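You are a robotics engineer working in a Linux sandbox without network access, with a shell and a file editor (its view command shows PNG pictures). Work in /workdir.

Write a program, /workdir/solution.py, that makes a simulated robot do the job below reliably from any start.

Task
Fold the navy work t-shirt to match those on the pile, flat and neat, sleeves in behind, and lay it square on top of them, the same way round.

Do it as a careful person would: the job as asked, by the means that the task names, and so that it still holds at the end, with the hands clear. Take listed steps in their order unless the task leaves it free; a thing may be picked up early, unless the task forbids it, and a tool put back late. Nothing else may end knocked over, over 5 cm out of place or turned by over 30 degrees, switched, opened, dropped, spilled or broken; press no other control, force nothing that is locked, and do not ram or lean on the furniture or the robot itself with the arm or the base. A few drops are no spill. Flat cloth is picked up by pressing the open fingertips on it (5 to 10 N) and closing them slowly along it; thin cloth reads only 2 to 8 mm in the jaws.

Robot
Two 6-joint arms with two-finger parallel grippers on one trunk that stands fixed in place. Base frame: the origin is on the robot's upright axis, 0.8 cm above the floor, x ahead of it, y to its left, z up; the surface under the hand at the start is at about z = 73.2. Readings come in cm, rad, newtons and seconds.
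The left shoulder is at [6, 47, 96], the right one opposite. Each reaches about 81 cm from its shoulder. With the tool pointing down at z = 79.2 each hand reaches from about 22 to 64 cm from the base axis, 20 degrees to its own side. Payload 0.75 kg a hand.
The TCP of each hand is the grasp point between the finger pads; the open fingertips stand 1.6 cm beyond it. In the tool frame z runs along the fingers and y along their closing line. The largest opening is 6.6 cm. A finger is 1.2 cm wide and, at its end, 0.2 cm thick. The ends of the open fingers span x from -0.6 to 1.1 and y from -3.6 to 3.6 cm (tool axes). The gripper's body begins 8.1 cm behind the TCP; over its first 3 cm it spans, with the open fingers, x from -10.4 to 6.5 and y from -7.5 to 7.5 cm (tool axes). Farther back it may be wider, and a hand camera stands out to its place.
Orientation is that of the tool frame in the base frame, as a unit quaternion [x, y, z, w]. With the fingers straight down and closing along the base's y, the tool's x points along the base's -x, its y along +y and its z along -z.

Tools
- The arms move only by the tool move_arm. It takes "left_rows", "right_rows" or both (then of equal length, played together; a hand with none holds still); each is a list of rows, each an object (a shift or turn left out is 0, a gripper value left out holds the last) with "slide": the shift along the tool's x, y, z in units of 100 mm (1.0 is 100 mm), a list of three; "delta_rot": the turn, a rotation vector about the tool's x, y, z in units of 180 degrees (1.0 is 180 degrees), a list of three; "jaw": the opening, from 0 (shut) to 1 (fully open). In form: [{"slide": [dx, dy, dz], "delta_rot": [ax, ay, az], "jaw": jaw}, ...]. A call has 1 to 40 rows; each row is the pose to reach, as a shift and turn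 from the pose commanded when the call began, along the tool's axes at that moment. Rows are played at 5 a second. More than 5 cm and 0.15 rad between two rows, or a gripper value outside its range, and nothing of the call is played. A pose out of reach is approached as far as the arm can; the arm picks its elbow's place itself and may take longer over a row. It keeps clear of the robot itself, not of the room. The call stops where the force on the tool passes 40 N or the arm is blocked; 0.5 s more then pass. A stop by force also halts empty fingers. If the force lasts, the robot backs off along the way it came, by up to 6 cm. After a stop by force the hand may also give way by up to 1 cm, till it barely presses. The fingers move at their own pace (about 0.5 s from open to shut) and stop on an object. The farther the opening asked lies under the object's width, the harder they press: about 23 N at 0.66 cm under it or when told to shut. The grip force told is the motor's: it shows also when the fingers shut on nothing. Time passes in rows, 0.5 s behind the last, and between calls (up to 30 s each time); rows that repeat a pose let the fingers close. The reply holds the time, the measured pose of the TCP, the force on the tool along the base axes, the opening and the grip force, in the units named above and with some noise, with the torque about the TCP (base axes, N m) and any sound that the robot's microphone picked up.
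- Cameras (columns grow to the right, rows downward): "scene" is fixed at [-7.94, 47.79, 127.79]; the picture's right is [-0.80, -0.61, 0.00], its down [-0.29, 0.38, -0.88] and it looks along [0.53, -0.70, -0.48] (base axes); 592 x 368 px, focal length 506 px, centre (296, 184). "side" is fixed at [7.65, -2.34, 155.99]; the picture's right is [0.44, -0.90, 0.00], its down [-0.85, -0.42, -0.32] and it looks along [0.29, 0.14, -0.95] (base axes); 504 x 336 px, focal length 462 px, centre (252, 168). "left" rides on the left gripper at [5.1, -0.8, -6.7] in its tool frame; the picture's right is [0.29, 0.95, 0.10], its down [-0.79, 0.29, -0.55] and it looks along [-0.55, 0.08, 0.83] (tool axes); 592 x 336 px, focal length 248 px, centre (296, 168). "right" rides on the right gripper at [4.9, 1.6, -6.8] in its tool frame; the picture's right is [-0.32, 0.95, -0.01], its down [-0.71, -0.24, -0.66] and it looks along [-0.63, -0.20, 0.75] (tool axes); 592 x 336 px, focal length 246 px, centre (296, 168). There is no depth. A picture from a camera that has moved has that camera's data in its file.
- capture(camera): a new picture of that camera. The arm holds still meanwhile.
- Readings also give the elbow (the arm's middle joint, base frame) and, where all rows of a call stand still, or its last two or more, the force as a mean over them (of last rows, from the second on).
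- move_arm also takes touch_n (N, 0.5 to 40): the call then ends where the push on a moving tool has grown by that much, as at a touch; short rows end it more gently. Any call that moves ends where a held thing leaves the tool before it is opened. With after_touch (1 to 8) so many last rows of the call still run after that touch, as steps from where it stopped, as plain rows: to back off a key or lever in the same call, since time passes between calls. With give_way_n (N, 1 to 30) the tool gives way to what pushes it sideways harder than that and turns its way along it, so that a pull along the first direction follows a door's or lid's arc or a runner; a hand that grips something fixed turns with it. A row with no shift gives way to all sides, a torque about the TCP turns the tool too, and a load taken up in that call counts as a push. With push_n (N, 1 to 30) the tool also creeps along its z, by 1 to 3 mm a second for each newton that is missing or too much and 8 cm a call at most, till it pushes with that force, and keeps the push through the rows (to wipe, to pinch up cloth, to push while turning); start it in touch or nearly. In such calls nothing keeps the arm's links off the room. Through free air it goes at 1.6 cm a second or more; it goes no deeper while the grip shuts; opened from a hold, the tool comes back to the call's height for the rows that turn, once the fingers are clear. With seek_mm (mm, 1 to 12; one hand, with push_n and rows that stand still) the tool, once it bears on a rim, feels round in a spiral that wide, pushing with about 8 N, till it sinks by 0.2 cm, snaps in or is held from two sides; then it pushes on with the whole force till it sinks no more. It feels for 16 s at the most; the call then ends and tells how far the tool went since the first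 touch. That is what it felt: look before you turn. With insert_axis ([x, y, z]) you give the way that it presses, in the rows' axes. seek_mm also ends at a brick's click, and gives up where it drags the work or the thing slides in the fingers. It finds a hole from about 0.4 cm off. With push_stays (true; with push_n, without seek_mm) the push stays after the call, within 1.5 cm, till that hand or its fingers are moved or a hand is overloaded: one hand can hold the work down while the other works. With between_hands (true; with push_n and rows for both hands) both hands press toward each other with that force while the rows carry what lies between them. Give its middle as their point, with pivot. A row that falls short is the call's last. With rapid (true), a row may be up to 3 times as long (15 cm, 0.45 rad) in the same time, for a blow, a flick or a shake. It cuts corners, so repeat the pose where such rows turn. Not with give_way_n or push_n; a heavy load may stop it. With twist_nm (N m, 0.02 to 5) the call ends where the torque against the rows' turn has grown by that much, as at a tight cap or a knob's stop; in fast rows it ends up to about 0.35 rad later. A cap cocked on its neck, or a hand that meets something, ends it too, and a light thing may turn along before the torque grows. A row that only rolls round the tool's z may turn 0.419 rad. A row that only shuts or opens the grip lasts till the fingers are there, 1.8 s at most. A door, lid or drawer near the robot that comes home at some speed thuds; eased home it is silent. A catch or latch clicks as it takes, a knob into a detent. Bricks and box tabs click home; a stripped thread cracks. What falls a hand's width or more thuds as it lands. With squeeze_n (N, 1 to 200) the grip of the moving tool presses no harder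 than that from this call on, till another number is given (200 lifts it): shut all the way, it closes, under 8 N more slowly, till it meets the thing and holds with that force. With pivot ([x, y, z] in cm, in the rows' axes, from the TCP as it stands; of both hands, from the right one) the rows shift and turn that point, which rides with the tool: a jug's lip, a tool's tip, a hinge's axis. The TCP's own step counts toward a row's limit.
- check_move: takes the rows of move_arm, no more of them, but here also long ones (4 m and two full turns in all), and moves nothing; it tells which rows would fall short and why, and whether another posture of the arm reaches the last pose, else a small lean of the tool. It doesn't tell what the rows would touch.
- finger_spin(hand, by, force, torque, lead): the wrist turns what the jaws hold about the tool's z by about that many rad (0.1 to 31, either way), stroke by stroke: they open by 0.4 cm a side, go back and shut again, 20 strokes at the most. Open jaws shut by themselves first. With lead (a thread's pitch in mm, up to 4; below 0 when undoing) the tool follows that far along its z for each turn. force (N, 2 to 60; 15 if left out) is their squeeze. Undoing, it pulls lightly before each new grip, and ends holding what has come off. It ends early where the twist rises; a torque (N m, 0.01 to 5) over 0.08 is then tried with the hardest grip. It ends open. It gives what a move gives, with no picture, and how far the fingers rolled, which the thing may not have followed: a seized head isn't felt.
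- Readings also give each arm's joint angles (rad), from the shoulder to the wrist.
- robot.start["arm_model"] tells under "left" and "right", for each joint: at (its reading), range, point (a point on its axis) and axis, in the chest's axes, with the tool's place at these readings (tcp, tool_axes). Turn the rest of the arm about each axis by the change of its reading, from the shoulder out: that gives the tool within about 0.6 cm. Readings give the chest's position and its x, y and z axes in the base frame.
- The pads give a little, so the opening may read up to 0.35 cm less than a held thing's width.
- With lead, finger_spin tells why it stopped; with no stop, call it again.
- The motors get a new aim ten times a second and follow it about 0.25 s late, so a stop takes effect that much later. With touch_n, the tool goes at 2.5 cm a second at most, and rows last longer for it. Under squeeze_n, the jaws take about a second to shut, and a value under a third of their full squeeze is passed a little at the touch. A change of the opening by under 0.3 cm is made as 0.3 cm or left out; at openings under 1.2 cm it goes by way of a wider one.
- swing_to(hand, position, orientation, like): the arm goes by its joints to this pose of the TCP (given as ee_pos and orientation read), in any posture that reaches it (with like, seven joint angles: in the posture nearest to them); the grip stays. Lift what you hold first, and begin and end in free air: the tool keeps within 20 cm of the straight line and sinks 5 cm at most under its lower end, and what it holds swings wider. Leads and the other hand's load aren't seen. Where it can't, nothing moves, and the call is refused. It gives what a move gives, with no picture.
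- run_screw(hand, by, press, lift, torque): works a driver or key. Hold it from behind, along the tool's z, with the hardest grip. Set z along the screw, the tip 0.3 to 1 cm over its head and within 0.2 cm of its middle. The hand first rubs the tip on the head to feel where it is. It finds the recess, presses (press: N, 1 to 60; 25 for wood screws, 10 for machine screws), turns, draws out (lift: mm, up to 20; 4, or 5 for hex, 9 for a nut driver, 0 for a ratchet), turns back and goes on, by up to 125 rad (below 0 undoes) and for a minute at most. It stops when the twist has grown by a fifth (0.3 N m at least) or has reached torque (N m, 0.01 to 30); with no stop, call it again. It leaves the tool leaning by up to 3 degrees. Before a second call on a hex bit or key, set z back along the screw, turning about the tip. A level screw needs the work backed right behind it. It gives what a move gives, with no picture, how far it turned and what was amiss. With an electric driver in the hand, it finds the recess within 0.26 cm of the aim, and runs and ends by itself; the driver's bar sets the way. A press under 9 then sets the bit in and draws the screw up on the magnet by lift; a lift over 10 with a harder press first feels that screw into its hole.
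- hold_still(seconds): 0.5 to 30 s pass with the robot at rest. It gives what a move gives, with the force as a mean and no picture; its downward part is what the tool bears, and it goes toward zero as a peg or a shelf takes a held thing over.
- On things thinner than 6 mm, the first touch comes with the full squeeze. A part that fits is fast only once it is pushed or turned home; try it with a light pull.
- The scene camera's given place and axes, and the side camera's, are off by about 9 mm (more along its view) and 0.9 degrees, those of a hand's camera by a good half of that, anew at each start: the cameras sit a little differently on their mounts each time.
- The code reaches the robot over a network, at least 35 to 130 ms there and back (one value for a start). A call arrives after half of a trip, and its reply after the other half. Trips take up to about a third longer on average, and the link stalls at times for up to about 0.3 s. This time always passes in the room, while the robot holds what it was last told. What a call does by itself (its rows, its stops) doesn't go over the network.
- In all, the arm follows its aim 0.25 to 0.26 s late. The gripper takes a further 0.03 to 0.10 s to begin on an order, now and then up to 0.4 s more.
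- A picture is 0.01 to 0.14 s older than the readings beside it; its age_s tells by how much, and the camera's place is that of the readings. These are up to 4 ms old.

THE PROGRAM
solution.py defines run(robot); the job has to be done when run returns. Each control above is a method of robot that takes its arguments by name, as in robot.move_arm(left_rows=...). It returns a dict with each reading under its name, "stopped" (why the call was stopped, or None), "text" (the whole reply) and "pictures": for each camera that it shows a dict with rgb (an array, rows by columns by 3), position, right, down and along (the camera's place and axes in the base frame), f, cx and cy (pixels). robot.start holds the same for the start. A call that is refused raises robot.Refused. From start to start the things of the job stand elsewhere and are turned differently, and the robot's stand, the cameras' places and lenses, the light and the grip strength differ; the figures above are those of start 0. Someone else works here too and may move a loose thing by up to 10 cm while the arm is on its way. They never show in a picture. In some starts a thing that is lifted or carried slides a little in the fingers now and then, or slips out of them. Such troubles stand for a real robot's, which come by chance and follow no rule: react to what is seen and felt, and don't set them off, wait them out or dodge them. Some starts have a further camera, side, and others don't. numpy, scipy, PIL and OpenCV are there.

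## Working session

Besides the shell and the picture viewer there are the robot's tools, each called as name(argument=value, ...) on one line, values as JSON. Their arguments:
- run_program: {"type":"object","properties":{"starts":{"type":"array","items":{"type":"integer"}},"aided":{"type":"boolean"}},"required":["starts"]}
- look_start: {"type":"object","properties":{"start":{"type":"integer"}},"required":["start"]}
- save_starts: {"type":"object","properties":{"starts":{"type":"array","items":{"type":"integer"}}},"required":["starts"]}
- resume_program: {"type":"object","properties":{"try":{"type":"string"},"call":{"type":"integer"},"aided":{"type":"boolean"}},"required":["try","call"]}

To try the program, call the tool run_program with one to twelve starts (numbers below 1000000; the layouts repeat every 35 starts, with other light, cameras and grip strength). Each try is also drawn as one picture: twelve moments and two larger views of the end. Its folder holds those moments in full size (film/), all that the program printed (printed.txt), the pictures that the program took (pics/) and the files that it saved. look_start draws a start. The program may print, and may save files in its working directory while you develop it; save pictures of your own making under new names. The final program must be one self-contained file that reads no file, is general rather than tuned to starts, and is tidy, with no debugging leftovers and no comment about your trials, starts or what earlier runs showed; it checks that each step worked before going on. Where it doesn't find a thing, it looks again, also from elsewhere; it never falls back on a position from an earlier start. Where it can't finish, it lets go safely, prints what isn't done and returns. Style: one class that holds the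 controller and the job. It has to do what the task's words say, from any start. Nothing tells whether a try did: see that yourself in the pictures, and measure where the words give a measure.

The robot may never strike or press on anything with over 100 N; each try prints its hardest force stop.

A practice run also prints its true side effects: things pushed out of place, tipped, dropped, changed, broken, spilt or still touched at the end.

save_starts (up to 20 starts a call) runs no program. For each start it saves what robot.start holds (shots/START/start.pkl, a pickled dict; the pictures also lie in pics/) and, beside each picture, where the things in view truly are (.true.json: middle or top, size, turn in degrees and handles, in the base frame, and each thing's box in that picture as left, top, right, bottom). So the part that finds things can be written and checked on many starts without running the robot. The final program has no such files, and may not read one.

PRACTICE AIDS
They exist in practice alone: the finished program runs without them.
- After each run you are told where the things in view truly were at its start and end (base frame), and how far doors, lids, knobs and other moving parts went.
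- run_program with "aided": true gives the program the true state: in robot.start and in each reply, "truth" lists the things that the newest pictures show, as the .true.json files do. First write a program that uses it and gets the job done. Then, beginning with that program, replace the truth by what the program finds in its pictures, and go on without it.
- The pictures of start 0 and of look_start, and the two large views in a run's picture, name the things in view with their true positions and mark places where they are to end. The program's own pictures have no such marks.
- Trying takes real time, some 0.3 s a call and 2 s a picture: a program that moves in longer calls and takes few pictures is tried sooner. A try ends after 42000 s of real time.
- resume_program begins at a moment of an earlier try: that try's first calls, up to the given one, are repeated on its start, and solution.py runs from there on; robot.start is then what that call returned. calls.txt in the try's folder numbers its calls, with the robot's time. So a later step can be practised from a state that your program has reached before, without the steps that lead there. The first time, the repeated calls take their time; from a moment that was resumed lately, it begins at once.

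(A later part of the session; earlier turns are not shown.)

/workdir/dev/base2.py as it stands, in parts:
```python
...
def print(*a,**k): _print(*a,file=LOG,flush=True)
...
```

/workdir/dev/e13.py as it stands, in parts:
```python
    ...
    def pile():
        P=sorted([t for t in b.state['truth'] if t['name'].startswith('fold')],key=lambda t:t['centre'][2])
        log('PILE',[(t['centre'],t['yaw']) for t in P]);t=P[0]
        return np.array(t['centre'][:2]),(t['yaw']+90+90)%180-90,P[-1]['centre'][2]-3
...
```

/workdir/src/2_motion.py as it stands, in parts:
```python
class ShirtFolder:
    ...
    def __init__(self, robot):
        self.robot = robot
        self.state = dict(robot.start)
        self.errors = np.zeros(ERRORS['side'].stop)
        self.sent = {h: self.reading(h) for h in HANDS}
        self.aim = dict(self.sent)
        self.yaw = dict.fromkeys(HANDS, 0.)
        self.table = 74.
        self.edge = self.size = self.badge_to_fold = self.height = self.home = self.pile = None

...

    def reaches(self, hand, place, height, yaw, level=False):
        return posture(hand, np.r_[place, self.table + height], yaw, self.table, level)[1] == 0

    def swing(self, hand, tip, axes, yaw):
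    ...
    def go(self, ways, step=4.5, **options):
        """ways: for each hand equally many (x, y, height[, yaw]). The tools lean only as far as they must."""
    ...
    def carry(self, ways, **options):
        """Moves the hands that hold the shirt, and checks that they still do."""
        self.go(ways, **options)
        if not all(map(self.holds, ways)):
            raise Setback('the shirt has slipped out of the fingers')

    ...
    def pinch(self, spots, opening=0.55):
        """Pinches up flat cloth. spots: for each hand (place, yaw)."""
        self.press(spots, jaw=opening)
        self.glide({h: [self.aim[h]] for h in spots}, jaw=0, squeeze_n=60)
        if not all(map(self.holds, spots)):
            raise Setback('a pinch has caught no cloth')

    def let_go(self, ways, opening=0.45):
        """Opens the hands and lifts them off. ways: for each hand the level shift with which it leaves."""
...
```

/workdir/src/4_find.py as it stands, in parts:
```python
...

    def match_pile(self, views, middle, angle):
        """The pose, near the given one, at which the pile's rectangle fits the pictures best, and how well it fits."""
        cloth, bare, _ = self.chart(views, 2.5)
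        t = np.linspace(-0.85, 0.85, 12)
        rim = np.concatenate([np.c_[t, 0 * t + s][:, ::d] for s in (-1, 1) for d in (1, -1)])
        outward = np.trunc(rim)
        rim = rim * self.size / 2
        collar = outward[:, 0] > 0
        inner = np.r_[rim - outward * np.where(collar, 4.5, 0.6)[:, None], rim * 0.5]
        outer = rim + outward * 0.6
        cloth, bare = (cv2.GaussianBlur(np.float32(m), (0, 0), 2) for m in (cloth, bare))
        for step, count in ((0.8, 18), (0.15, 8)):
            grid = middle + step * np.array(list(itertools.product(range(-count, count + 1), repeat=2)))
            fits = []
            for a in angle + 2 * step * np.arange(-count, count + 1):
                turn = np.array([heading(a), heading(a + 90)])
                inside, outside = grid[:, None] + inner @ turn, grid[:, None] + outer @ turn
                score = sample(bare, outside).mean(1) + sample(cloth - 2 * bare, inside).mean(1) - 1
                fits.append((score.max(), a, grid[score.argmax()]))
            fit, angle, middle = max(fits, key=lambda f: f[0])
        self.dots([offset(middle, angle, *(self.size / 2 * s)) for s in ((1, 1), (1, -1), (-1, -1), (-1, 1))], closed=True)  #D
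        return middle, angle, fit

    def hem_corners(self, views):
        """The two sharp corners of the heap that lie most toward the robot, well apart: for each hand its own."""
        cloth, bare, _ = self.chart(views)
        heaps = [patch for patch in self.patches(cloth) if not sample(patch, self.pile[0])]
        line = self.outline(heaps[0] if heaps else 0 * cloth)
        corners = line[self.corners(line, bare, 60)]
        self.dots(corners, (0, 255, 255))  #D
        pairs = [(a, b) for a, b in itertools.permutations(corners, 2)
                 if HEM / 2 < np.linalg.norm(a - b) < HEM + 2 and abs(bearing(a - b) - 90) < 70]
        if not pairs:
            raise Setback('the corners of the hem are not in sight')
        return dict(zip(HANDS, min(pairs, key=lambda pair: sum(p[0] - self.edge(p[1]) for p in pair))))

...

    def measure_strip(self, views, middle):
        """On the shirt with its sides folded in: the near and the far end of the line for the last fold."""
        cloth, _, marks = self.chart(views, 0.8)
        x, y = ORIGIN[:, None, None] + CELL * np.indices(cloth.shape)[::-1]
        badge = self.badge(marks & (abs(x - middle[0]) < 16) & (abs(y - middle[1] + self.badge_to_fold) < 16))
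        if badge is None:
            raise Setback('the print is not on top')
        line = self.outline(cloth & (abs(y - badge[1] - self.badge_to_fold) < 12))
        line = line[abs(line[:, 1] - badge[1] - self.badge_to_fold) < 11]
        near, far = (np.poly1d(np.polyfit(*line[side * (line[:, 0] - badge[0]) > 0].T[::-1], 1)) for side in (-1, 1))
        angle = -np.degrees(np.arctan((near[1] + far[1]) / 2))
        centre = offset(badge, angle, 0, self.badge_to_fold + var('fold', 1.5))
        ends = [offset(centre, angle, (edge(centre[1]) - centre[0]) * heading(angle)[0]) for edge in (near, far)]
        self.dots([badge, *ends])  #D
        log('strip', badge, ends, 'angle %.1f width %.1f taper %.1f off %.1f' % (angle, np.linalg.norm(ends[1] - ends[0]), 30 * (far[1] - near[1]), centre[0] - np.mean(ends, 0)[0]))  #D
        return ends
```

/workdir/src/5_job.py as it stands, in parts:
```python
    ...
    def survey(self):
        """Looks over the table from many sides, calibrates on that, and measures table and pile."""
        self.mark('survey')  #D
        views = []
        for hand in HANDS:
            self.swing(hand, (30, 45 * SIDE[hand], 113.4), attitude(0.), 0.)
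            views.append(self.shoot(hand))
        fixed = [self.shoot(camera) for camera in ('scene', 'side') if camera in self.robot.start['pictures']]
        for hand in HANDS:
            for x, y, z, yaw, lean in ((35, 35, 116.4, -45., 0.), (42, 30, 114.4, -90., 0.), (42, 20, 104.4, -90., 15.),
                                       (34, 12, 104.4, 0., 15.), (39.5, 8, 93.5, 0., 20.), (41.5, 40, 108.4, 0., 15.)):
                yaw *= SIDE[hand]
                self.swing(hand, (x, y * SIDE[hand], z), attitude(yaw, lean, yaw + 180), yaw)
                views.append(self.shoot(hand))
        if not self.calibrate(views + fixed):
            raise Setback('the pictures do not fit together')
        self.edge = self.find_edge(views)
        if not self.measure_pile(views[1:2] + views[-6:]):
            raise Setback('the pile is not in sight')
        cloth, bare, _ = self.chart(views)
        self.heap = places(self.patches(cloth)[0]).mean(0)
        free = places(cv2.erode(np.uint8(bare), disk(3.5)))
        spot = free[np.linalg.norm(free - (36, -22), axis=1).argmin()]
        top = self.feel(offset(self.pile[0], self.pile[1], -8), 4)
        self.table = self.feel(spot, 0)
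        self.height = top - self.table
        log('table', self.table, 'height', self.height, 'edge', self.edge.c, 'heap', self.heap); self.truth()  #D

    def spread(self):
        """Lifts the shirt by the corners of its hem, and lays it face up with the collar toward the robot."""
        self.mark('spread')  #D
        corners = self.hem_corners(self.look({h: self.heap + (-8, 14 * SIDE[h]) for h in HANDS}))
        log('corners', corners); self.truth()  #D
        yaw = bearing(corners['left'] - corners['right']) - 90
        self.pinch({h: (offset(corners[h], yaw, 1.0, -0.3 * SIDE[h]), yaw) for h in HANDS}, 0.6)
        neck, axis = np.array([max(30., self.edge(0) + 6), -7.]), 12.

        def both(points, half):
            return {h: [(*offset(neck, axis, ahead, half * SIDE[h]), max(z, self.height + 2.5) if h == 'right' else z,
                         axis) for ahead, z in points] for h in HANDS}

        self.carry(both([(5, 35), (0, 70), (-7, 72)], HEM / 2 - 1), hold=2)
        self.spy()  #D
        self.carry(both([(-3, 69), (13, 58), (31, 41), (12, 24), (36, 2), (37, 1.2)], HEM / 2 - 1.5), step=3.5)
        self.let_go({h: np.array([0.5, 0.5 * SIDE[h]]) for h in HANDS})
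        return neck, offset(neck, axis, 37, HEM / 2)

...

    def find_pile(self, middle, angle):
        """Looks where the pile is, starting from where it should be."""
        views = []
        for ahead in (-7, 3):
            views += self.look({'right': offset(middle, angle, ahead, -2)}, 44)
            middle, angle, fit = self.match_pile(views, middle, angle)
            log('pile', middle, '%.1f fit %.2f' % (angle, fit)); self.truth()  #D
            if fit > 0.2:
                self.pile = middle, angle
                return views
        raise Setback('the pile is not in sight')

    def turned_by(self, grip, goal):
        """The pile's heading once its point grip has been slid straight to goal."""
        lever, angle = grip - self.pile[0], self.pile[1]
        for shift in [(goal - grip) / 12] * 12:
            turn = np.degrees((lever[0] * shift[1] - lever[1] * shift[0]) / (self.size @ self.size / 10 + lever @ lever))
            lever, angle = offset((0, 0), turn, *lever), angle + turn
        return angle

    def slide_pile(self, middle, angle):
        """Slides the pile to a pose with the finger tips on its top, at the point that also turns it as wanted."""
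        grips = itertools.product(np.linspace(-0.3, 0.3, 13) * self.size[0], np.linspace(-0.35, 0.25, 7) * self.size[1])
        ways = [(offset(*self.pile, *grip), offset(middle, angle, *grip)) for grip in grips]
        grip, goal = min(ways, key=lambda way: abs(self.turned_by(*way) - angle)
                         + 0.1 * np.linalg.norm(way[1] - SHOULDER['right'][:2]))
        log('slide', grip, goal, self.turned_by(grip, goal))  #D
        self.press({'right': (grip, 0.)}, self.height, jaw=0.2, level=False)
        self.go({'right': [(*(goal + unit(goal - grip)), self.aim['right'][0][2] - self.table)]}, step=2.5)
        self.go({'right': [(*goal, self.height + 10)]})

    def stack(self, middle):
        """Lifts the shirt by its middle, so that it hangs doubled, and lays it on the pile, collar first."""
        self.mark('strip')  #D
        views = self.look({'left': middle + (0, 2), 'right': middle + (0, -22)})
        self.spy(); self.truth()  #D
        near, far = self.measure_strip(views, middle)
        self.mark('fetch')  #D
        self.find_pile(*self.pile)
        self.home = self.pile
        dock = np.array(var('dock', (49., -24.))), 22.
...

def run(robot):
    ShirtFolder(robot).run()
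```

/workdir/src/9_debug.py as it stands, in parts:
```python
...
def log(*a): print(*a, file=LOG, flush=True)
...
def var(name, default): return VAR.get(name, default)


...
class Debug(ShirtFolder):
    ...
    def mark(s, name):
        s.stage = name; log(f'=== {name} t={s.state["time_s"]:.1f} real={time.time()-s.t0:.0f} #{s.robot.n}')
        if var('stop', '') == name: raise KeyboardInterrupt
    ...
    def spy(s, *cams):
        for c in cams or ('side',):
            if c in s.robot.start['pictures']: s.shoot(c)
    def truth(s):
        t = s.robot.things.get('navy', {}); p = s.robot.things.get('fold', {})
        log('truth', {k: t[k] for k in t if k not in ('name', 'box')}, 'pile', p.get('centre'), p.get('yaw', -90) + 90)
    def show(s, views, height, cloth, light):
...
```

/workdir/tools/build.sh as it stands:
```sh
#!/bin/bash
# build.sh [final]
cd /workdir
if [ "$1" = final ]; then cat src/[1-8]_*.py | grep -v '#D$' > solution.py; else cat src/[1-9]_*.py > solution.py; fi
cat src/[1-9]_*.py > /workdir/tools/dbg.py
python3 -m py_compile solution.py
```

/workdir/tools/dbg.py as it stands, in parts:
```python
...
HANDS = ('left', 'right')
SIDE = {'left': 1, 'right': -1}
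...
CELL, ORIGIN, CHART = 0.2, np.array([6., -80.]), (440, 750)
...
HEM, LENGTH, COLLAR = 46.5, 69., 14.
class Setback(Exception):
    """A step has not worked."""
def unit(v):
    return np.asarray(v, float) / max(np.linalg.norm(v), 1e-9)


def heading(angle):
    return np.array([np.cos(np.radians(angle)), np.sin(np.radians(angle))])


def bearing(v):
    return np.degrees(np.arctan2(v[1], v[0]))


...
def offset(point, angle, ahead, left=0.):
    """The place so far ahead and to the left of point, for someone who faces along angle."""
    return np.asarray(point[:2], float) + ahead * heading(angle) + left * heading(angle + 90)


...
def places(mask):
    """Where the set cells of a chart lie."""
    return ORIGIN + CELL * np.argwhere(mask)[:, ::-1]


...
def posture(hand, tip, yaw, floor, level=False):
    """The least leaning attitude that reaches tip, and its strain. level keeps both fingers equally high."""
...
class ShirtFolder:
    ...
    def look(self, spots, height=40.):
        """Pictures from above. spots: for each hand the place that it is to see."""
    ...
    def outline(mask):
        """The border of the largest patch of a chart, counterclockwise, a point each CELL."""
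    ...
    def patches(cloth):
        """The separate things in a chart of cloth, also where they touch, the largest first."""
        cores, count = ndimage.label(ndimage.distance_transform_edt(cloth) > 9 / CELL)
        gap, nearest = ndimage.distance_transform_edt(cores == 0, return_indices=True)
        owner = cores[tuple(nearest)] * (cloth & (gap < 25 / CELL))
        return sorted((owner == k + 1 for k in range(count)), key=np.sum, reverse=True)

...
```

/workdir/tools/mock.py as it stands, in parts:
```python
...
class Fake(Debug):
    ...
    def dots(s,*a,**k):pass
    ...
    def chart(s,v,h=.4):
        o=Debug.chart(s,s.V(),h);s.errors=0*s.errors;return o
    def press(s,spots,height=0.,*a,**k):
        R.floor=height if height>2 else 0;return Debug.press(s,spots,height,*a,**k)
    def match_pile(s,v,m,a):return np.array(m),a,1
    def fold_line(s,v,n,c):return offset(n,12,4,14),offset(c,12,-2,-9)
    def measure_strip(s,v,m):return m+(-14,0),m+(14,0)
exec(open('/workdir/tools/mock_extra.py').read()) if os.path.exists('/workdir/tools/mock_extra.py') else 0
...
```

View /workdir/view/a.png

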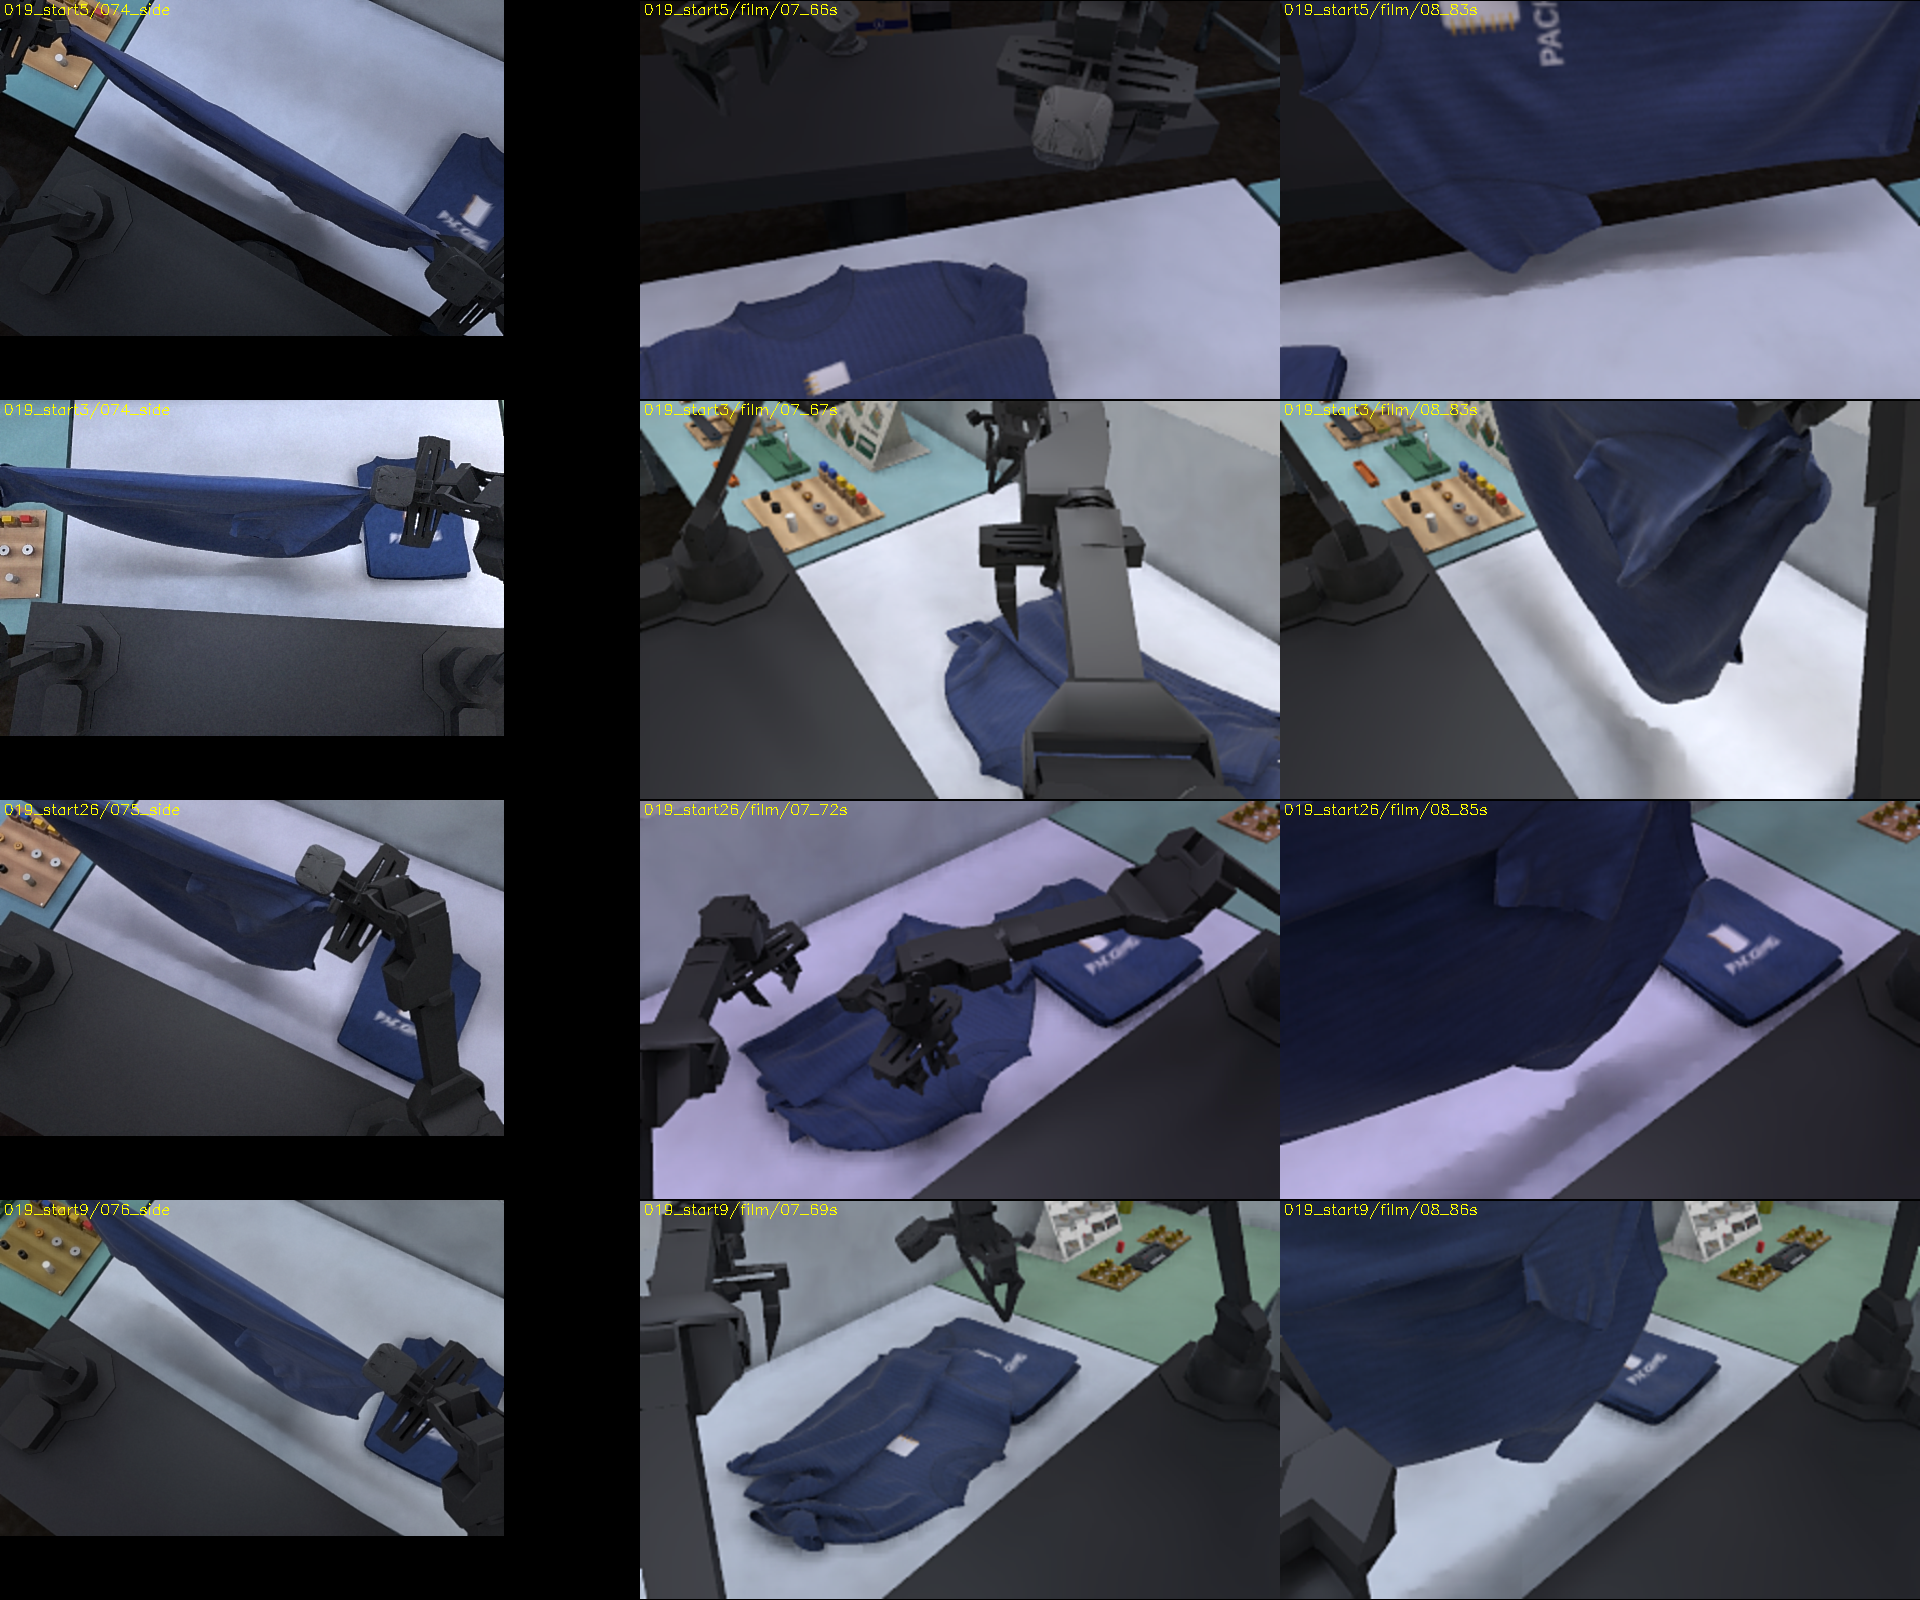

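```bash
cd /workdir
python3 - <<'E'
import re
p='src/5_job.py';s=open(p).read()
a=s.index('    def spread(self)');b=s.index('def run(robot)')
new='''    def find_pile(self, middle, angle):
        """Looks where the pile is, starting from where it should be."""
        views = []
        for ahead in (-7, 3):
            views += self.look({'right': offset(middle, angle, ahead, -2)}, 44)
            middle, angle, fit = self.match_pile(views, middle, angle)
            log('pile', middle, '%.1f fit %.2f' % (angle, fit)); self.truth(0)  #D
            if fit > 0.2:
                self.pile = middle, angle
                return views
        raise Setback('the pile is not in sight')

    def slide_pile(self, middle, angle, height):
        """Slides the pile to a pose, with the open fingers pressed lightly on its top."""
        for _ in range(4):
            self.find_pile(*self.pile)
            if np.linalg.norm(self.pile[0] - middle) < 2 and abs(self.pile[1] - angle) < 4:
                return
            grip, goal = offset(*self.pile, -2), offset(middle, angle, -2)
            self.press({'right': (grip, self.pile[1])}, height, jaw=1, force=var('pf', 6.))
            self.go({'right': [(*(goal + unit(goal - grip)), self.aim['right'][0][2] - self.table, angle)]}, step=3)
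            self.go({'right': [(*goal, height + 3), (*goal, height + 10)]})
            self.pile = middle, angle
        raise Setback('the pile does not slide')

    def fetch_pile(self):
        """Brings the pile to where both hands reach all of it."""
        self.mark('fetch')  #D
        self.slide_pile(np.array(var('dock', (47., -20.))), var('dyaw', 18.), self.height)

    def spread(self):
        """Lifts the shirt by the corners of its hem, and lays it face up with the collar toward the robot."""
        self.mark('spread')  #D
        corners = self.hem_corners(self.look({h: self.heap + (-8, 14 * SIDE[h]) for h in HANDS}))
        log('corners', corners); self.truth()  #D
        yaw = bearing(corners['left'] - corners['right']) - 90
        self.pinch({h: (offset(corners[h], yaw, 1.0, -0.3 * SIDE[h]), yaw) for h in HANDS}, 0.6)
        neck, axis = np.array([max(29., self.edge(0) + 3), var('neck', 0.)]), 8.

        def both(points, half):
            return {h: [(*offset(neck, axis, ahead, half * SIDE[h]), max(z, self.height + 2.5) if h == 'right' else z,
                         axis) for ahead, z in points] for h in HANDS}

        self.carry(both([(5, 35), (0, 70), (-7, 72)], HEM / 2 - 1), hold=2)
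        self.carry(both([(-3, 69), (13, 58), (31, 41), (11, 24), (34, 2), (35, 1.2)], HEM / 2 - 1.5), step=3.5)
        self.let_go({h: np.array([0.5, 0.5 * SIDE[h]]) for h in HANDS})
        return neck, offset(neck, axis, 35, HEM / 2)

    def fold_sides(self, neck, corner):
        """Hangs the shirt from one fold line, and lays it down out and back, so that both sides end up beneath."""
        self.mark('sides')  #D
        views = self.look({'left': corner + (-8, -6), 'right': neck + (4, 4)})
        self.spy(); self.truth()  #D
        shoulder, hem = self.fold_line(views, neck, corner)
        self.pinch({'left': (hem, self.easy_yaw('left', hem, 5.)), 'right': (shoulder, self.easy_yaw('right', shoulder, 10.))})
        span = LENGTH - var('span', 6.5)
        end = np.array([max(31.5, self.edge(42) + 2), var('mid', 12.) - 34.5 + span / 2])
        start = (shoulder + hem) / 2
        rise = {'left': 0, 'right': self.height * var('rise', 0.9)}
        stages = ((0.2, 46, 25, 18), (0.6, span - 4.5, 58, 42), (1, span, 90, 55))
        self.carry({h: [(*offset(start + t * (end - start), angle, SIDE[h] * gap / 2), z + rise[h], angle)
                        for t, gap, angle, z in stages] for h in HANDS}, hold=3)
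        self.spy()  #D
        turn = self.size[1] + var('turn', 3.)

        def both(points):
            return {h: [(*offset(end, 0, ahead, SIDE[h] * span / 2), z + rise[h]) for ahead, z in points] for h in HANDS}

        dip = var('dip', 0)
        self.carry(both([(4, 52), (turn - 1 + dip, turn - dip), (turn - 7, turn - 0.5)]), step=3.5)
        self.spy()  #D
        self.carry(both([(turn - 12, turn - 6), (3, 4), (0, 1.5)]), step=3)
        self.let_go({h: np.array([0, 0.7 * SIDE[h]]) for h in HANDS})
        return end + (self.size[1] / 2 - 1, 34.5 - span / 2)

    def stack(self, middle):
        """Lifts the shirt by its middle, so that it hangs doubled, and lays it on the pile, collar first."""
        self.mark('strip')  #D
        views = self.look({'left': middle + (0, 6), 'right': offset(*self.pile, -7, -2)}, 44)
        self.spy(); self.truth()  #D
        near, far = self.measure_strip(views, middle)
        self.find_pile(*self.pile)
        self.mark('stack')  #D
        axis, inset = bearing(far - near), var('inset', 1.6)
        spots = {'left': offset(far, axis, -inset), 'right': offset(near, axis, inset + 0.3)}
        skews = {'left': -12., 'right': self.easy_yaw('right', spots['right'], axis) - axis}
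        log('skew', skews)  #D
        self.pinch({h: (spots[h], axis + skews[h]) for h in HANDS})
        half = np.linalg.norm(spots['left'] - spots['right']) / 2 + var('taut', 0.8)

        def both(points):
            return {h: [(*offset(place, angle, half * SIDE[h]), z, angle + skews[h]) for place, z, angle in points]
                    for h in HANDS}

        (centre, angle), length = self.pile, self.size[0]
        start, hang = (spots['left'] + spots['right']) / 2, self.height + length + 1
        fold = offset(centre, angle, -length / 2 + 1)
        over = offset(fold, angle, length + 2)
        self.carry(both([(start, 8, axis), (start + (0, -2), hang - 2, axis),
                         ((start + over) / 2, hang + 3, (axis + angle + 90) / 2), (over, hang + 2, angle + 90)]),
                   step=3.5, hold=3)
        self.spy('side', 'scene'); self.truth()  #D
        self.carry(both([(offset(fold, angle, ahead), z, angle + 90) for ahead, z in
                         ((length + 1, hang - 1), (length - 3, hang - 4), (1, self.height + 4), (-1, self.height + 2.5))]),
                   step=2.5)
        self.spy()  #D
        self.let_go({h: offset((0, 0), angle, -0.4, 0.6 * SIDE[h]) for h in HANDS})
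        self.mark('check')  #D
        self.go({'left': [(38, 10, 25, 0)]})
        self.match_pile(self.look({'right': offset(*self.pile, -4), 'left': offset(*self.pile, 0, 10)}), *self.pile, 4.5); self.spy(); self.truth()  #D

    def run(self):
        try:
            self.survey()
            if var('first', 1):
                self.fetch_pile()
                self.heap[1] = max(self.heap[1], 12)
            where = self.spread()
            if not var('first', 1):
                self.fetch_pile()
            self.stack(self.fold_sides(*where))
            self.mark('return')  #D
            self.slide_pile(*self.home, self.height + 1.2)
            self.spy('side', 'scene'); self.truth()  #D
        except (Setback, self.robot.Refused) as trouble:
            print(f'Not done: {trouble}')
            log('TROUBLE', trouble); self.spy('side', 'left', 'right')  #D


'''
s=s[:a]+new+s[b:]
s=s.replace("self.heap = places(self.patches(cloth)[0]).mean(0)","self.home, self.heap = self.pile, places(self.beside_pile(cloth)).mean(0)")
open(p,'w').write(s)

p='src/2_motion.py';s=open(p).read()
s=s.replace('''    def reaches(self, hand, place, height, yaw, level=False):
        return posture(hand, np.r_[place, self.table + height], yaw, self.table, level)[1] == 0
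''','''    def easy_yaw(self, hand, place, yaw):
        """The yaw nearest to the given one with which both fingers reach down to a place."""
        return min(yaw + np.arange(-60., 61., 3.),
                   key=lambda a: 1e3 * posture(hand, np.r_[place, self.table - 0.5], a, self.table, True)[1] + abs(a - yaw))
''').replace("self.home = self.pile = None","self.home = self.pile = self.heap = None")
open(p,'w').write(s)

p='src/4_find.py';s=open(p).read()
s=s.replace('''    def match_pile(self, views, middle, angle):''','''    def match_pile(self, views, middle, angle, height=2.5):''').replace('''        cloth, bare, _ = self.chart(views, 2.5)
        t = np''','''        cloth, bare, _ = self.chart(views, height)
        t = np''')
a=s.index('    def hem_corners');b=s.index('    def fold_line')
s=s[:a]+'''    def beside_pile(self, cloth, margin=2.):
        """A chart of cloth without the pile."""
        corners = [offset(*self.pile, *((self.size / 2 + margin) * s)) for s in ((1, 1), (1, -1), (-1, -1), (-1, 1))]
        rest = cv2.fillConvexPoly(np.uint8(cloth), np.int32((corners - ORIGIN) / CELL), 0)
        return next(iter(self.patches(rest > 0)), rest > 1)

    def hem_corners(self, views):
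        """The two sharp corners of the heap that lie most toward the robot, well apart: for each hand its own."""
        cloth, bare, _ = self.chart(views)
        x, y = ORIGIN[:, None, None] + CELL * np.indices(cloth.shape)[::-1]
        line = self.outline(self.beside_pile(cloth))
        corners = line[self.corners(line, bare | (x < self.edge(y) + 1), 60)]
        self.dots(corners, (0, 255, 255))  #D
        pairs = [(a, b) for a, b in itertools.permutations(corners, 2)
                 if HEM / 2 < np.linalg.norm(a - b) < HEM + 2 and abs(bearing(a - b) - 90) < 70
                 and max((line - a) @ heading(bearing(a - b) + 90)) < 6]
        if not pairs:
            raise Setback('the corners of the hem are not in sight')
        return dict(zip(HANDS, min(pairs, key=lambda pair: sum(p[0] - self.edge(p[1]) for p in pair))))

'''+s[b:]
a=s.index('    def measure_strip')
s=s[:a]+'''    def measure_strip(self, views, middle):
        """On the shirt with its sides folded in: the near and the far end of the line for the last fold."""
        cloth, _, marks = self.chart(views, 0.8)
        x, y = ORIGIN[:, None, None] + CELL * np.indices(cloth.shape)[::-1]
        badge = self.badge(marks & (abs(x - middle[0]) < 16) & (abs(y - middle[1] + self.badge_to_fold) < 10))
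        if badge is None:
            raise Setback('the print is not on top')
        line = self.outline(cloth & (y > middle[1] - 6))
        sides = line[abs(line[:, 1] - middle[1] - 6) < 11]
        near, far = (np.poly1d(np.polyfit(*sides[side * (sides[:, 0] - middle[0]) > 0].T[::-1], 1)) for side in (-1, 1))
        angle = -np.degrees(np.arctan((near[1] + far[1]) / 2))
        hem = np.median(line[(abs(line[:, 0] - middle[0]) < 8) & (line[:, 1] > middle[1]), 1])
        fold = hem - LENGTH + self.size[0] + var('fold', 2.)
        centre = np.array([(near + far)(fold) / 2, fold])
        ends = [offset(centre, angle, (edge(fold) - centre[0]) * heading(angle)[0]) for edge in (near, far)]
        self.dots([badge, *ends])  #D
        log('strip', badge, ends, 'hem %.1f angle %.1f width %.1f taper %.1f off %.1f' % (hem, angle, np.linalg.norm(ends[1] - ends[0]), 30 * (far[1] - near[1]), badge[0] - (near + far)(badge[1]) / 2))  #D
        return ends

'''
open(p,'w').write(s)

p='src/9_debug.py';s=open(p).read()
s=s.replace('''    def truth(s):
        t = s.robot.things.get('navy', {}); p = s.robot.things.get('fold', {})
        log('truth', {k: t[k] for k in t if k not in ('name', 'box')},''','''    def truth(s, shirt=1):
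        t = s.robot.things.get('navy', {}) if shirt else {}; p = s.robot.things.get('fold', {})
        log('truth', *[f'{k}={t[k]}'.replace(', ', ',') for k in t if k not in ('name', 'box')],''')
open(p,'w').write(s)
E
cat > src/var.json <<'E'
{"all":{}, "5":{"dip":6},"3":{"dip":6,"span":5.5},"26":{"span":5.5},"9":{"first":0,"dip":6},"30":{"first":0},"28":{"dip":6},"21":{"first":0,"dip":6,"span":5.5},"2":{},"1":{"first":0,"span":5.5},"7":{"dip":6,"span":5.5},"10":{"dip":3},"23":{"dip":3,"first":0}}
E
tools/build.sh; sed -i 's/def match_pile(s,v,m,a):/def match_pile(s,v,m,a,h=0):/; s/offset(n,12,4,14),offset(c,12,-2,-9)/offset(n,8,4,14),offset(c,8,-2,-9)/' tools/mock.py; for s in 5 2 1 28; do python3 tools/mock.py $s 2>&1 | cut -c1-200 | tail -22; done
```

```text
=== survey t=0.0 real=0 #0
=== fetch t=31.7 real=0 #39
=== spread t=42.8 real=0 #48
=== sides t=64.4 real=1 #58
=== strip t=87.4 real=1 #73
=== stack t=92.2 real=1 #79
=== check t=113.8 real=1 #90
=== return t=120.0 real=1 #95
stack hands close 1.3 {'left': array([56.55, 12.16, 86.19]), 'right': array([32.07, 11.55, 86.14])}
stack hands close 5.8 {'left': array([56.56, 12.05, 77.35]), 'right': array([31.46, 11.78, 77.56])}
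stack hands close 5.7 {'left': array([ 61.35,  -0.23, 116.72]), 'right': array([ 69.3 , -26.47, 117.19])}
done t= 130.1
=== survey t=0.0 real=0 #0
=== fetch t=32.1 real=0 #39
=== spread t=43.8 real=0 #48
=== sides t=67.5 real=1 #59
=== strip t=89.3 real=1 #74
=== stack t=94.1 real=1 #80
=== check t=115.3 real=1 #91
=== return t=121.5 real=1 #96
stack hands close 2.2 {'left': array([55.72, 12.13, 87.4 ]), 'right': array([31.21, 11.55, 87.34])}
stack hands close 6.0 {'left': array([55.74, 12.03, 78.52]), 'right': array([30.73, 11.82, 78.74])}
stack hands close 5.7 {'left': array([ 61.55,  -0.14, 118.28]), 'right': array([ 69.47, -26.42, 118.75])}
done t= 131.8
=== survey t=0.0 real=0 #0
=== spread t=32.1 real=0 #39
=== fetch t=54.1 real=1 #49
=== sides t=65.6 real=1 #58
=== strip t=87.2 real=1 #73
=== stack t=92.0 real=1 #79
=== check t=113.0 real=1 #90
=== return t=119.2 real=1 #95
stack hands close 1.9 {'left': array([57.92, 12.19, 86.28]), 'right': array([33.47, 11.5 , 86.22])}
stack hands close 5.4 {'left': array([57.9 , 12.06, 77.5 ]), 'right': array([32.91, 11.75, 77.65])}
stack hands close 4.9 {'left': array([ 61.33,  -0.23, 116.79]), 'right': array([ 69.29, -26.48, 117.25])}
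done t= 129.3
=== survey t=0.0 real=0 #0
=== fetch t=32.5 real=0 #39
=== spread t=44.6 real=0 #48
TROUBLE the corners of the hem are not in sight
Not done: the corners of the hem are not in sight
done t= 46.3
```

run_program(starts=[5,3,26,9,30,28,21,2,1,7,10,23], aided=true)

```text
start 5: the program ran to its end; ended at 77 s after 75 calls; force stops 0; side effects: work pile was pushed out of place; picture: runs/020_start5/film.png
truly, at the start (base frame, cm): navy work t-shirt middle [47.8, 12.5, 75.1], its own corners (two of the hem, then the upper outer ends) [[32.1, 0.7, 73.6], [36.1, 30.1, 73.8], [59.4, 33.8, 73.8], [46.3, -6.5, 75.8]], the middle of its top edge [61.5, 13.4, 74.2], 31% lying open
truly, at the end (base frame, cm): navy work t-shirt middle [47.8, 12.5, 75.1], its own corners (two of the hem, then the upper outer ends) [[32.1, 0.7, 73.6], [36.1, 30.1, 73.8], [59.4, 33.8, 73.8], [44.8, -6.0, 75.6]], the middle of its top edge [61.5, 13.4, 74.2], 31% lying open; folded work t-shirt middle [47.5, -19.8, 76.3], turned -74.0 degrees; folded work t-shirt middle [48.0, -20.0, 74.3], turned -77.0 degrees
Not done: the pile does not slide

start 3: the program ran to its end; ended at 79 s after 68 calls; force stops 0; side effects: work pile was pushed out of place; picture: runs/020_start3/film.png
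truly, at the start (base frame, cm): navy work t-shirt middle [35.2, 6.4, 75.3], its own corners (two of the hem, then the upper outer ends) [[22.8, -8.9, 73.7], [19.6, 20.6, 74.0], [41.2, 29.9, 74.0], [38.4, -12.5, 76.0]], the middle of its top edge [48.3, 10.5, 74.4], 32% lying open; folded work t-shirt middle [49.1, -37.3, 76.5], turned -84.0 degrees; folded work t-shirt middle [49.8, -37.9, 74.5], turned -86.0 degrees
truly, at the end (base frame, cm): navy work t-shirt middle [50.9, 1.0, 76.1], its own corners (two of the hem, then the upper outer ends) [[71.2, -14.0, 74.4], [61.2, 27.0, 74.6], [38.8, 27.9, 73.8], [45.9, -21.9, 78.6]], the middle of its top edge [30.4, -3.9, 73.7], 51% lying open; folded work t-shirt middle [48.1, -20.1, 76.5], turned -72.0 degrees; folded work t-shirt middle [48.5, -20.4, 74.5], turned -74.0 degrees
Not done: collar and hem are not both in sight

start 26: the program ran to its end; ended at 75 s after 74 calls; force stops 0; side effects: work pile was pushed out of place; picture: runs/020_start26/film.png
truly, at the start (base frame, cm): navy work t-shirt middle [38.3, 3.0, 75.1], its own corners (two of the hem, then the upper outer ends) [[27.3, -13.3, 73.5], [21.4, 15.8, 73.8], [42.1, 27.0, 73.8], [43.2, -15.4, 75.8]], the middle of its top edge [50.9, 8.4, 74.2], 32% lying open; folded work t-shirt middle [41.8, -41.3, 76.3], turned -89.0 degrees; folded work t-shirt middle [42.4, -42.1, 74.2], turned -92.0 degrees
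truly, at the end (base frame, cm): navy work t-shirt middle [38.5, 5.9, 75.3], its own corners (two of the hem, then the upper outer ends) [[29.0, -8.8, 73.5], [20.9, 16.0, 73.7], [42.5, 27.8, 73.8], [42.6, -6.6, 77.4]], the middle of its top edge [51.3, 10.3, 74.1], 28% lying open; folded work t-shirt middle [47.0, -20.6, 76.3], turned -83.0 degrees; folded work t-shirt middle [47.4, -20.6, 74.2], turned -86.0 degrees; punch comb middle [44.8, 62.8, 76.9], turned -90.0 degrees; punch comb middle [44.8, 67.6, 77.0], turned -90.0 degrees
Not done: the pile does not slide

start 9: the program ran to its end; ended at 108 s after 87 calls; force stops 0; side effects: work pile was pushed out of place; picture: runs/020_start9/film.png
truly, at the start (base frame, cm): navy work t-shirt middle [41.7, 12.8, 74.9], its own corners (two of the hem, then the upper outer ends) [[34.5, -5.5, 73.4], [22.4, 21.6, 73.6], [40.2, 37.0, 73.7], [50.4, -4.1, 75.6]], the middle of its top edge [52.8, 20.8, 74.0], 32% lying open; folded work t-shirt middle [52.0, -32.7, 76.1], turned -82.0 degrees; folded work t-shirt middle [52.5, -33.0, 74.1], turned -84.0 degrees
truly, at the end (base frame, cm): navy work t-shirt middle [47.8, 7.5, 74.8], its own corners (two of the hem, then the upper outer ends) [[66.3, -7.2, 73.7], [58.6, 26.4, 73.6], [40.0, 28.9, 73.3], [37.6, -4.8, 76.5]], the middle of its top edge [29.7, 3.3, 73.4], 33% lying open; folded work t-shirt middle [46.7, -20.8, 76.1], turned -92.0 degrees; folded work t-shirt middle [47.2, -22.0, 74.1], turned -94.0 degrees
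Not done: the pile does not slide

start 30: the program ran to its end; ended at 107 s after 87 calls; force stops 0; side effects: work pile was pushed out of place; picture: runs/020_start30/film.png
truly, at the start (base frame, cm): navy work t-shirt middle [46.3, 2.4, 75.4], its own corners (two of the hem, then the upper outer ends) [[33.7, -12.7, 73.8], [30.8, 16.9, 74.1], [52.6, 25.9, 74.1], [49.2, -16.4, 76.1]], the middle of its top edge [59.4, 6.5, 74.5], 32% lying open; folded work t-shirt middle [46.8, -39.6, 76.6], turned -102.0 degrees; folded work t-shirt middle [47.0, -40.8, 74.6], turned -105.0 degrees
truly, at the end (base frame, cm): navy work t-shirt middle [50.7, 7.2, 75.1], its own corners (two of the hem, then the upper outer ends) [[65.2, -9.1, 76.5], [59.0, 26.9, 74.7], [36.7, 27.5, 76.4], [47.3, -5.7, 73.8]], the middle of its top edge [32.2, -0.6, 73.8], 32% lying open; folded work t-shirt middle [47.9, -21.0, 76.6], turned -93.0 degrees; folded work t-shirt middle [48.5, -21.5, 74.6], turned -95.0 degrees; punch comb middle [61.6, 66.3, 77.2], turned -94.0 degrees; punch comb middle [62.0, 71.1, 77.3], turned -94.0 degrees
Not done: the pile does not slide

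start 28: the program ran to its end; ended at 77 s after 74 calls; force stops 0; side effects: work pile was pushed out of place; picture: runs/020_start28/film.png
truly, at the start (base frame, cm): navy work t-shirt middle [46.7, -12.2, 75.8], its own corners (two of the hem, then the upper outer ends) [[33.5, -26.8, 74.2], [31.8, 2.8, 74.5], [53.9, 11.0, 74.5], [48.9, -31.2, 76.5]], the middle of its top edge [59.9, -8.7, 74.9], 31% lying open; folded work t-shirt middle [52.9, -52.0, 77.0], turned -70.0 degrees; folded work t-shirt middle [53.2, -53.1, 74.9], turned -73.0 degrees
truly, at the end (base frame, cm): navy work t-shirt middle [46.3, 6.7, 75.9], its own corners (two of the hem, then the upper outer ends) [[33.8, -7.8, 74.2], [29.7, 18.3, 74.3], [55.3, 27.4, 74.5], [46.2, -6.0, 76.6]], the middle of its top edge [61.1, 8.7, 74.8], 28% lying open; folded work t-shirt middle [48.4, -20.0, 77.0], turned -78.0 degrees; folded work t-shirt middle [48.8, -20.1, 74.9], turned -81.0 degrees; punch comb middle [61.0, 56.0, 77.6], turned -91.0 degrees; punch comb middle [61.1, 60.8, 77.7], turned -91.0 degrees
Not done: the pile does not slide

start 21: the program ran to its end; ended at 108 s after 84 calls; force stops 0; side effects: work pile was pushed out of place; picture: runs/020_start21/film.png
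truly, at the start (base frame, cm): navy work t-shirt middle [36.2, -8.9, 74.9], its own corners (two of the hem, then the upper outer ends) [[23.5, -23.9, 73.4], [20.9, 5.7, 73.6], [42.7, 14.5, 73.6], [39.0, -27.8, 75.6]], the middle of its top edge [49.3, -5.0, 74.0], 32% lying open; folded work t-shirt middle [50.0, -52.6, 76.1], turned -96.0 degrees
truly, at the end (base frame, cm): navy work t-shirt middle [49.4, 8.5, 74.5], its own corners (two of the hem, then the upper outer ends) [[68.4, -9.5, 74.3], [58.7, 29.5, 74.2], [40.6, 31.9, 73.3], [48.1, -5.6, 74.5]], the middle of its top edge [30.2, 3.0, 73.4], 35% lying open; folded work t-shirt middle [47.7, -21.0, 76.1], turned -91.0 degrees; folded work t-shirt middle [48.2, -21.4, 74.1], turned -92.0 degrees
Not done: the pile does not slide

start 2: the program ran to its end; ended at 182 s after 132 calls; force stops 0; side effects: work pile was pushed out of place; picture: runs/020_start2/film.png
truly, at the start (base frame, cm): navy work t-shirt middle [32.5, 6.1, 76.3], its own corners (two of the hem, then the upper outer ends) [[17.5, -6.7, 74.8], [19.6, 22.9, 75.0], [42.6, 28.2, 75.0], [32.2, -13.0, 77.0]], the middle of its top edge [46.0, 7.9, 75.4], 32% lying open; folded work t-shirt middle [44.6, -46.4, 77.5], turned -89.0 degrees; folded work t-shirt middle [45.2, -47.4, 75.5], turned -91.0 degrees
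truly, at the end (base frame, cm): navy work t-shirt middle [43.5, -43.1, 79.4], its own corners (two of the hem, then the upper outer ends) [[56.9, -26.3, 77.0], [52.9, -55.6, 77.5], [55.6, -56.5, 77.4], [56.8, -29.1, 80.1]], the middle of its top edge [59.1, -45.6, 79.0], 35% lying open; folded work t-shirt middle [44.2, -41.1, 77.5], turned -90.0 degrees; folded work t-shirt middle [44.7, -42.4, 75.5], turned -93.0 degrees
Not done: the pile does not slide

start 1: the program ran to its end; ended at 101 s after 84 calls; force stops 0; side effects: work pile was pushed out of place; picture: runs/020_start1/film.png
truly, at the start (base frame, cm): navy work t-shirt middle [46.6, 5.2, 75.3], its own corners (two of the hem, then the upper outer ends) [[31.0, -6.8, 73.7], [34.7, 22.6, 74.0], [57.9, 26.7, 74.0], [45.4, -13.8, 76.0]], the middle of its top edge [60.3, 6.3, 74.4], 32% lying open
truly, at the end (base frame, cm): navy work t-shirt middle [48.4, 7.5, 75.0], its own corners (two of the hem, then the upper outer ends) [[63.8, -7.4, 76.2], [62.8, 27.2, 74.6], [40.5, 28.9, 73.7], [42.0, -3.9, 74.9]], the middle of its top edge [30.9, 2.7, 73.7], 33% lying open; folded work t-shirt middle [47.4, -20.1, 76.5], turned -85.0 degrees; folded work t-shirt middle [47.8, -19.9, 74.4], turned -88.0 degrees
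Not done: the pile does not slide

start 7: the program ran to its end; ended at 81 s after 70 calls; force stops 0; side effects: work pile was pushed out of place; picture: runs/020_start7/film.png
truly, at the start (base frame, cm): navy work t-shirt middle [35.0, -2.1, 75.8], its own corners (two of the hem, then the upper outer ends) [[19.8, -14.7, 74.2], [22.4, 14.9, 74.5], [45.5, 19.7, 74.5], [34.4, -21.2, 76.5]], the middle of its top edge [48.6, -0.6, 74.9], 32% lying open; folded work t-shirt middle [44.1, -50.1, 77.0], turned -86.0 degrees; folded work t-shirt middle [44.5, -50.1, 75.0], turned -89.0 degrees
truly, at the end (base frame, cm): navy work t-shirt middle [48.2, 2.6, 76.3], its own corners (two of the hem, then the upper outer ends) [[69.1, -14.2, 75.6], [58.5, 27.0, 74.5], [37.3, 27.3, 75.7], [39.1, -20.5, 78.1]], the middle of its top edge [27.4, 2.0, 74.2], 50% lying open; folded work t-shirt middle [47.8, -20.2, 77.0], turned -74.0 degrees; folded work t-shirt middle [48.0, -21.6, 75.0], turned -76.0 degrees; punch comb middle [57.1, 57.8, 77.6], turned -97.0 degrees
Not done: collar and hem are not both in sight

start 10: the program ran to its end; ended at 61 s after 62 calls; force stops 0; side effects: work pile was pushed out of place; work tee is still touched; picture: runs/020_start10/film.png
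truly, at the start (base frame, cm): navy work t-shirt middle [48.0, 0.9, 74.8], its own corners (two of the hem, then the upper outer ends) [[30.6, -8.3, 73.3], [39.1, 20.2, 73.5], [62.7, 20.2, 73.6], [43.6, -17.6, 75.5]], the middle of its top edge [61.6, -0.3, 73.9], 31% lying open; folded work t-shirt middle [53.2, -44.4, 76.0], turned -94.0 degrees; folded work t-shirt middle [53.7, -45.6, 74.0], turned -96.0 degrees
truly, at the end (base frame, cm): navy work t-shirt middle [46.7, 5.3, 74.9], its own corners (two of the hem, then the upper outer ends) [[28.1, -5.8, 73.3], [39.4, 22.0, 73.8], [64.2, 21.7, 73.6], [38.4, -8.5, 76.0]], the middle of its top edge [61.5, 1.7, 73.9], 29% lying open; folded work t-shirt middle [47.1, -20.7, 76.0], turned -74.0 degrees; folded work t-shirt middle [47.5, -21.3, 74.0], turned -77.0 degrees
Not done: a pinch has caught no cloth

start 23: the program ran to its end; ended at 116 s after 86 calls; force stops 0; side effects: work pile was pushed out of place; picture: runs/020_start23/film.png
truly, at the start (base frame, cm): navy work t-shirt middle [44.5, -7.0, 76.3], its own corners (two of the hem, then the upper outer ends) [[29.7, -19.9, 74.8], [31.4, 9.7, 75.0], [54.3, 15.2, 75.0], [44.5, -26.0, 77.0]], the middle of its top edge [58.1, -5.0, 75.4], 32% lying open; folded work t-shirt middle [46.6, -46.5, 77.5], turned -108.0 degrees; folded work t-shirt middle [46.7, -47.2, 75.5], turned -111.0 degrees
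truly, at the end (base frame, cm): navy work t-shirt middle [49.8, 5.8, 76.0], its own corners (two of the hem, then the upper outer ends) [[69.9, -9.4, 76.7], [61.9, 26.9, 75.7], [36.0, 25.4, 76.7], [46.7, -5.9, 74.7]], the middle of its top edge [31.5, -0.3, 74.8], 34% lying open; folded work t-shirt middle [46.7, -21.4, 77.5], turned -100.0 degrees; folded work t-shirt middle [47.0, -22.7, 75.5], turned -102.0 degrees; punch comb middle [63.8, 57.5, 78.1], turned -96.0 degrees; punch comb middle [64.3, 62.3, 78.2], turned -96.0 degrees; punch comb middle [64.9, 67.0, 78.2], turned -96.0 degrees; punch comb middle [65.4, 71.8, 78.3], turned -96.0 degrees
Not done: the pile does not slide
```

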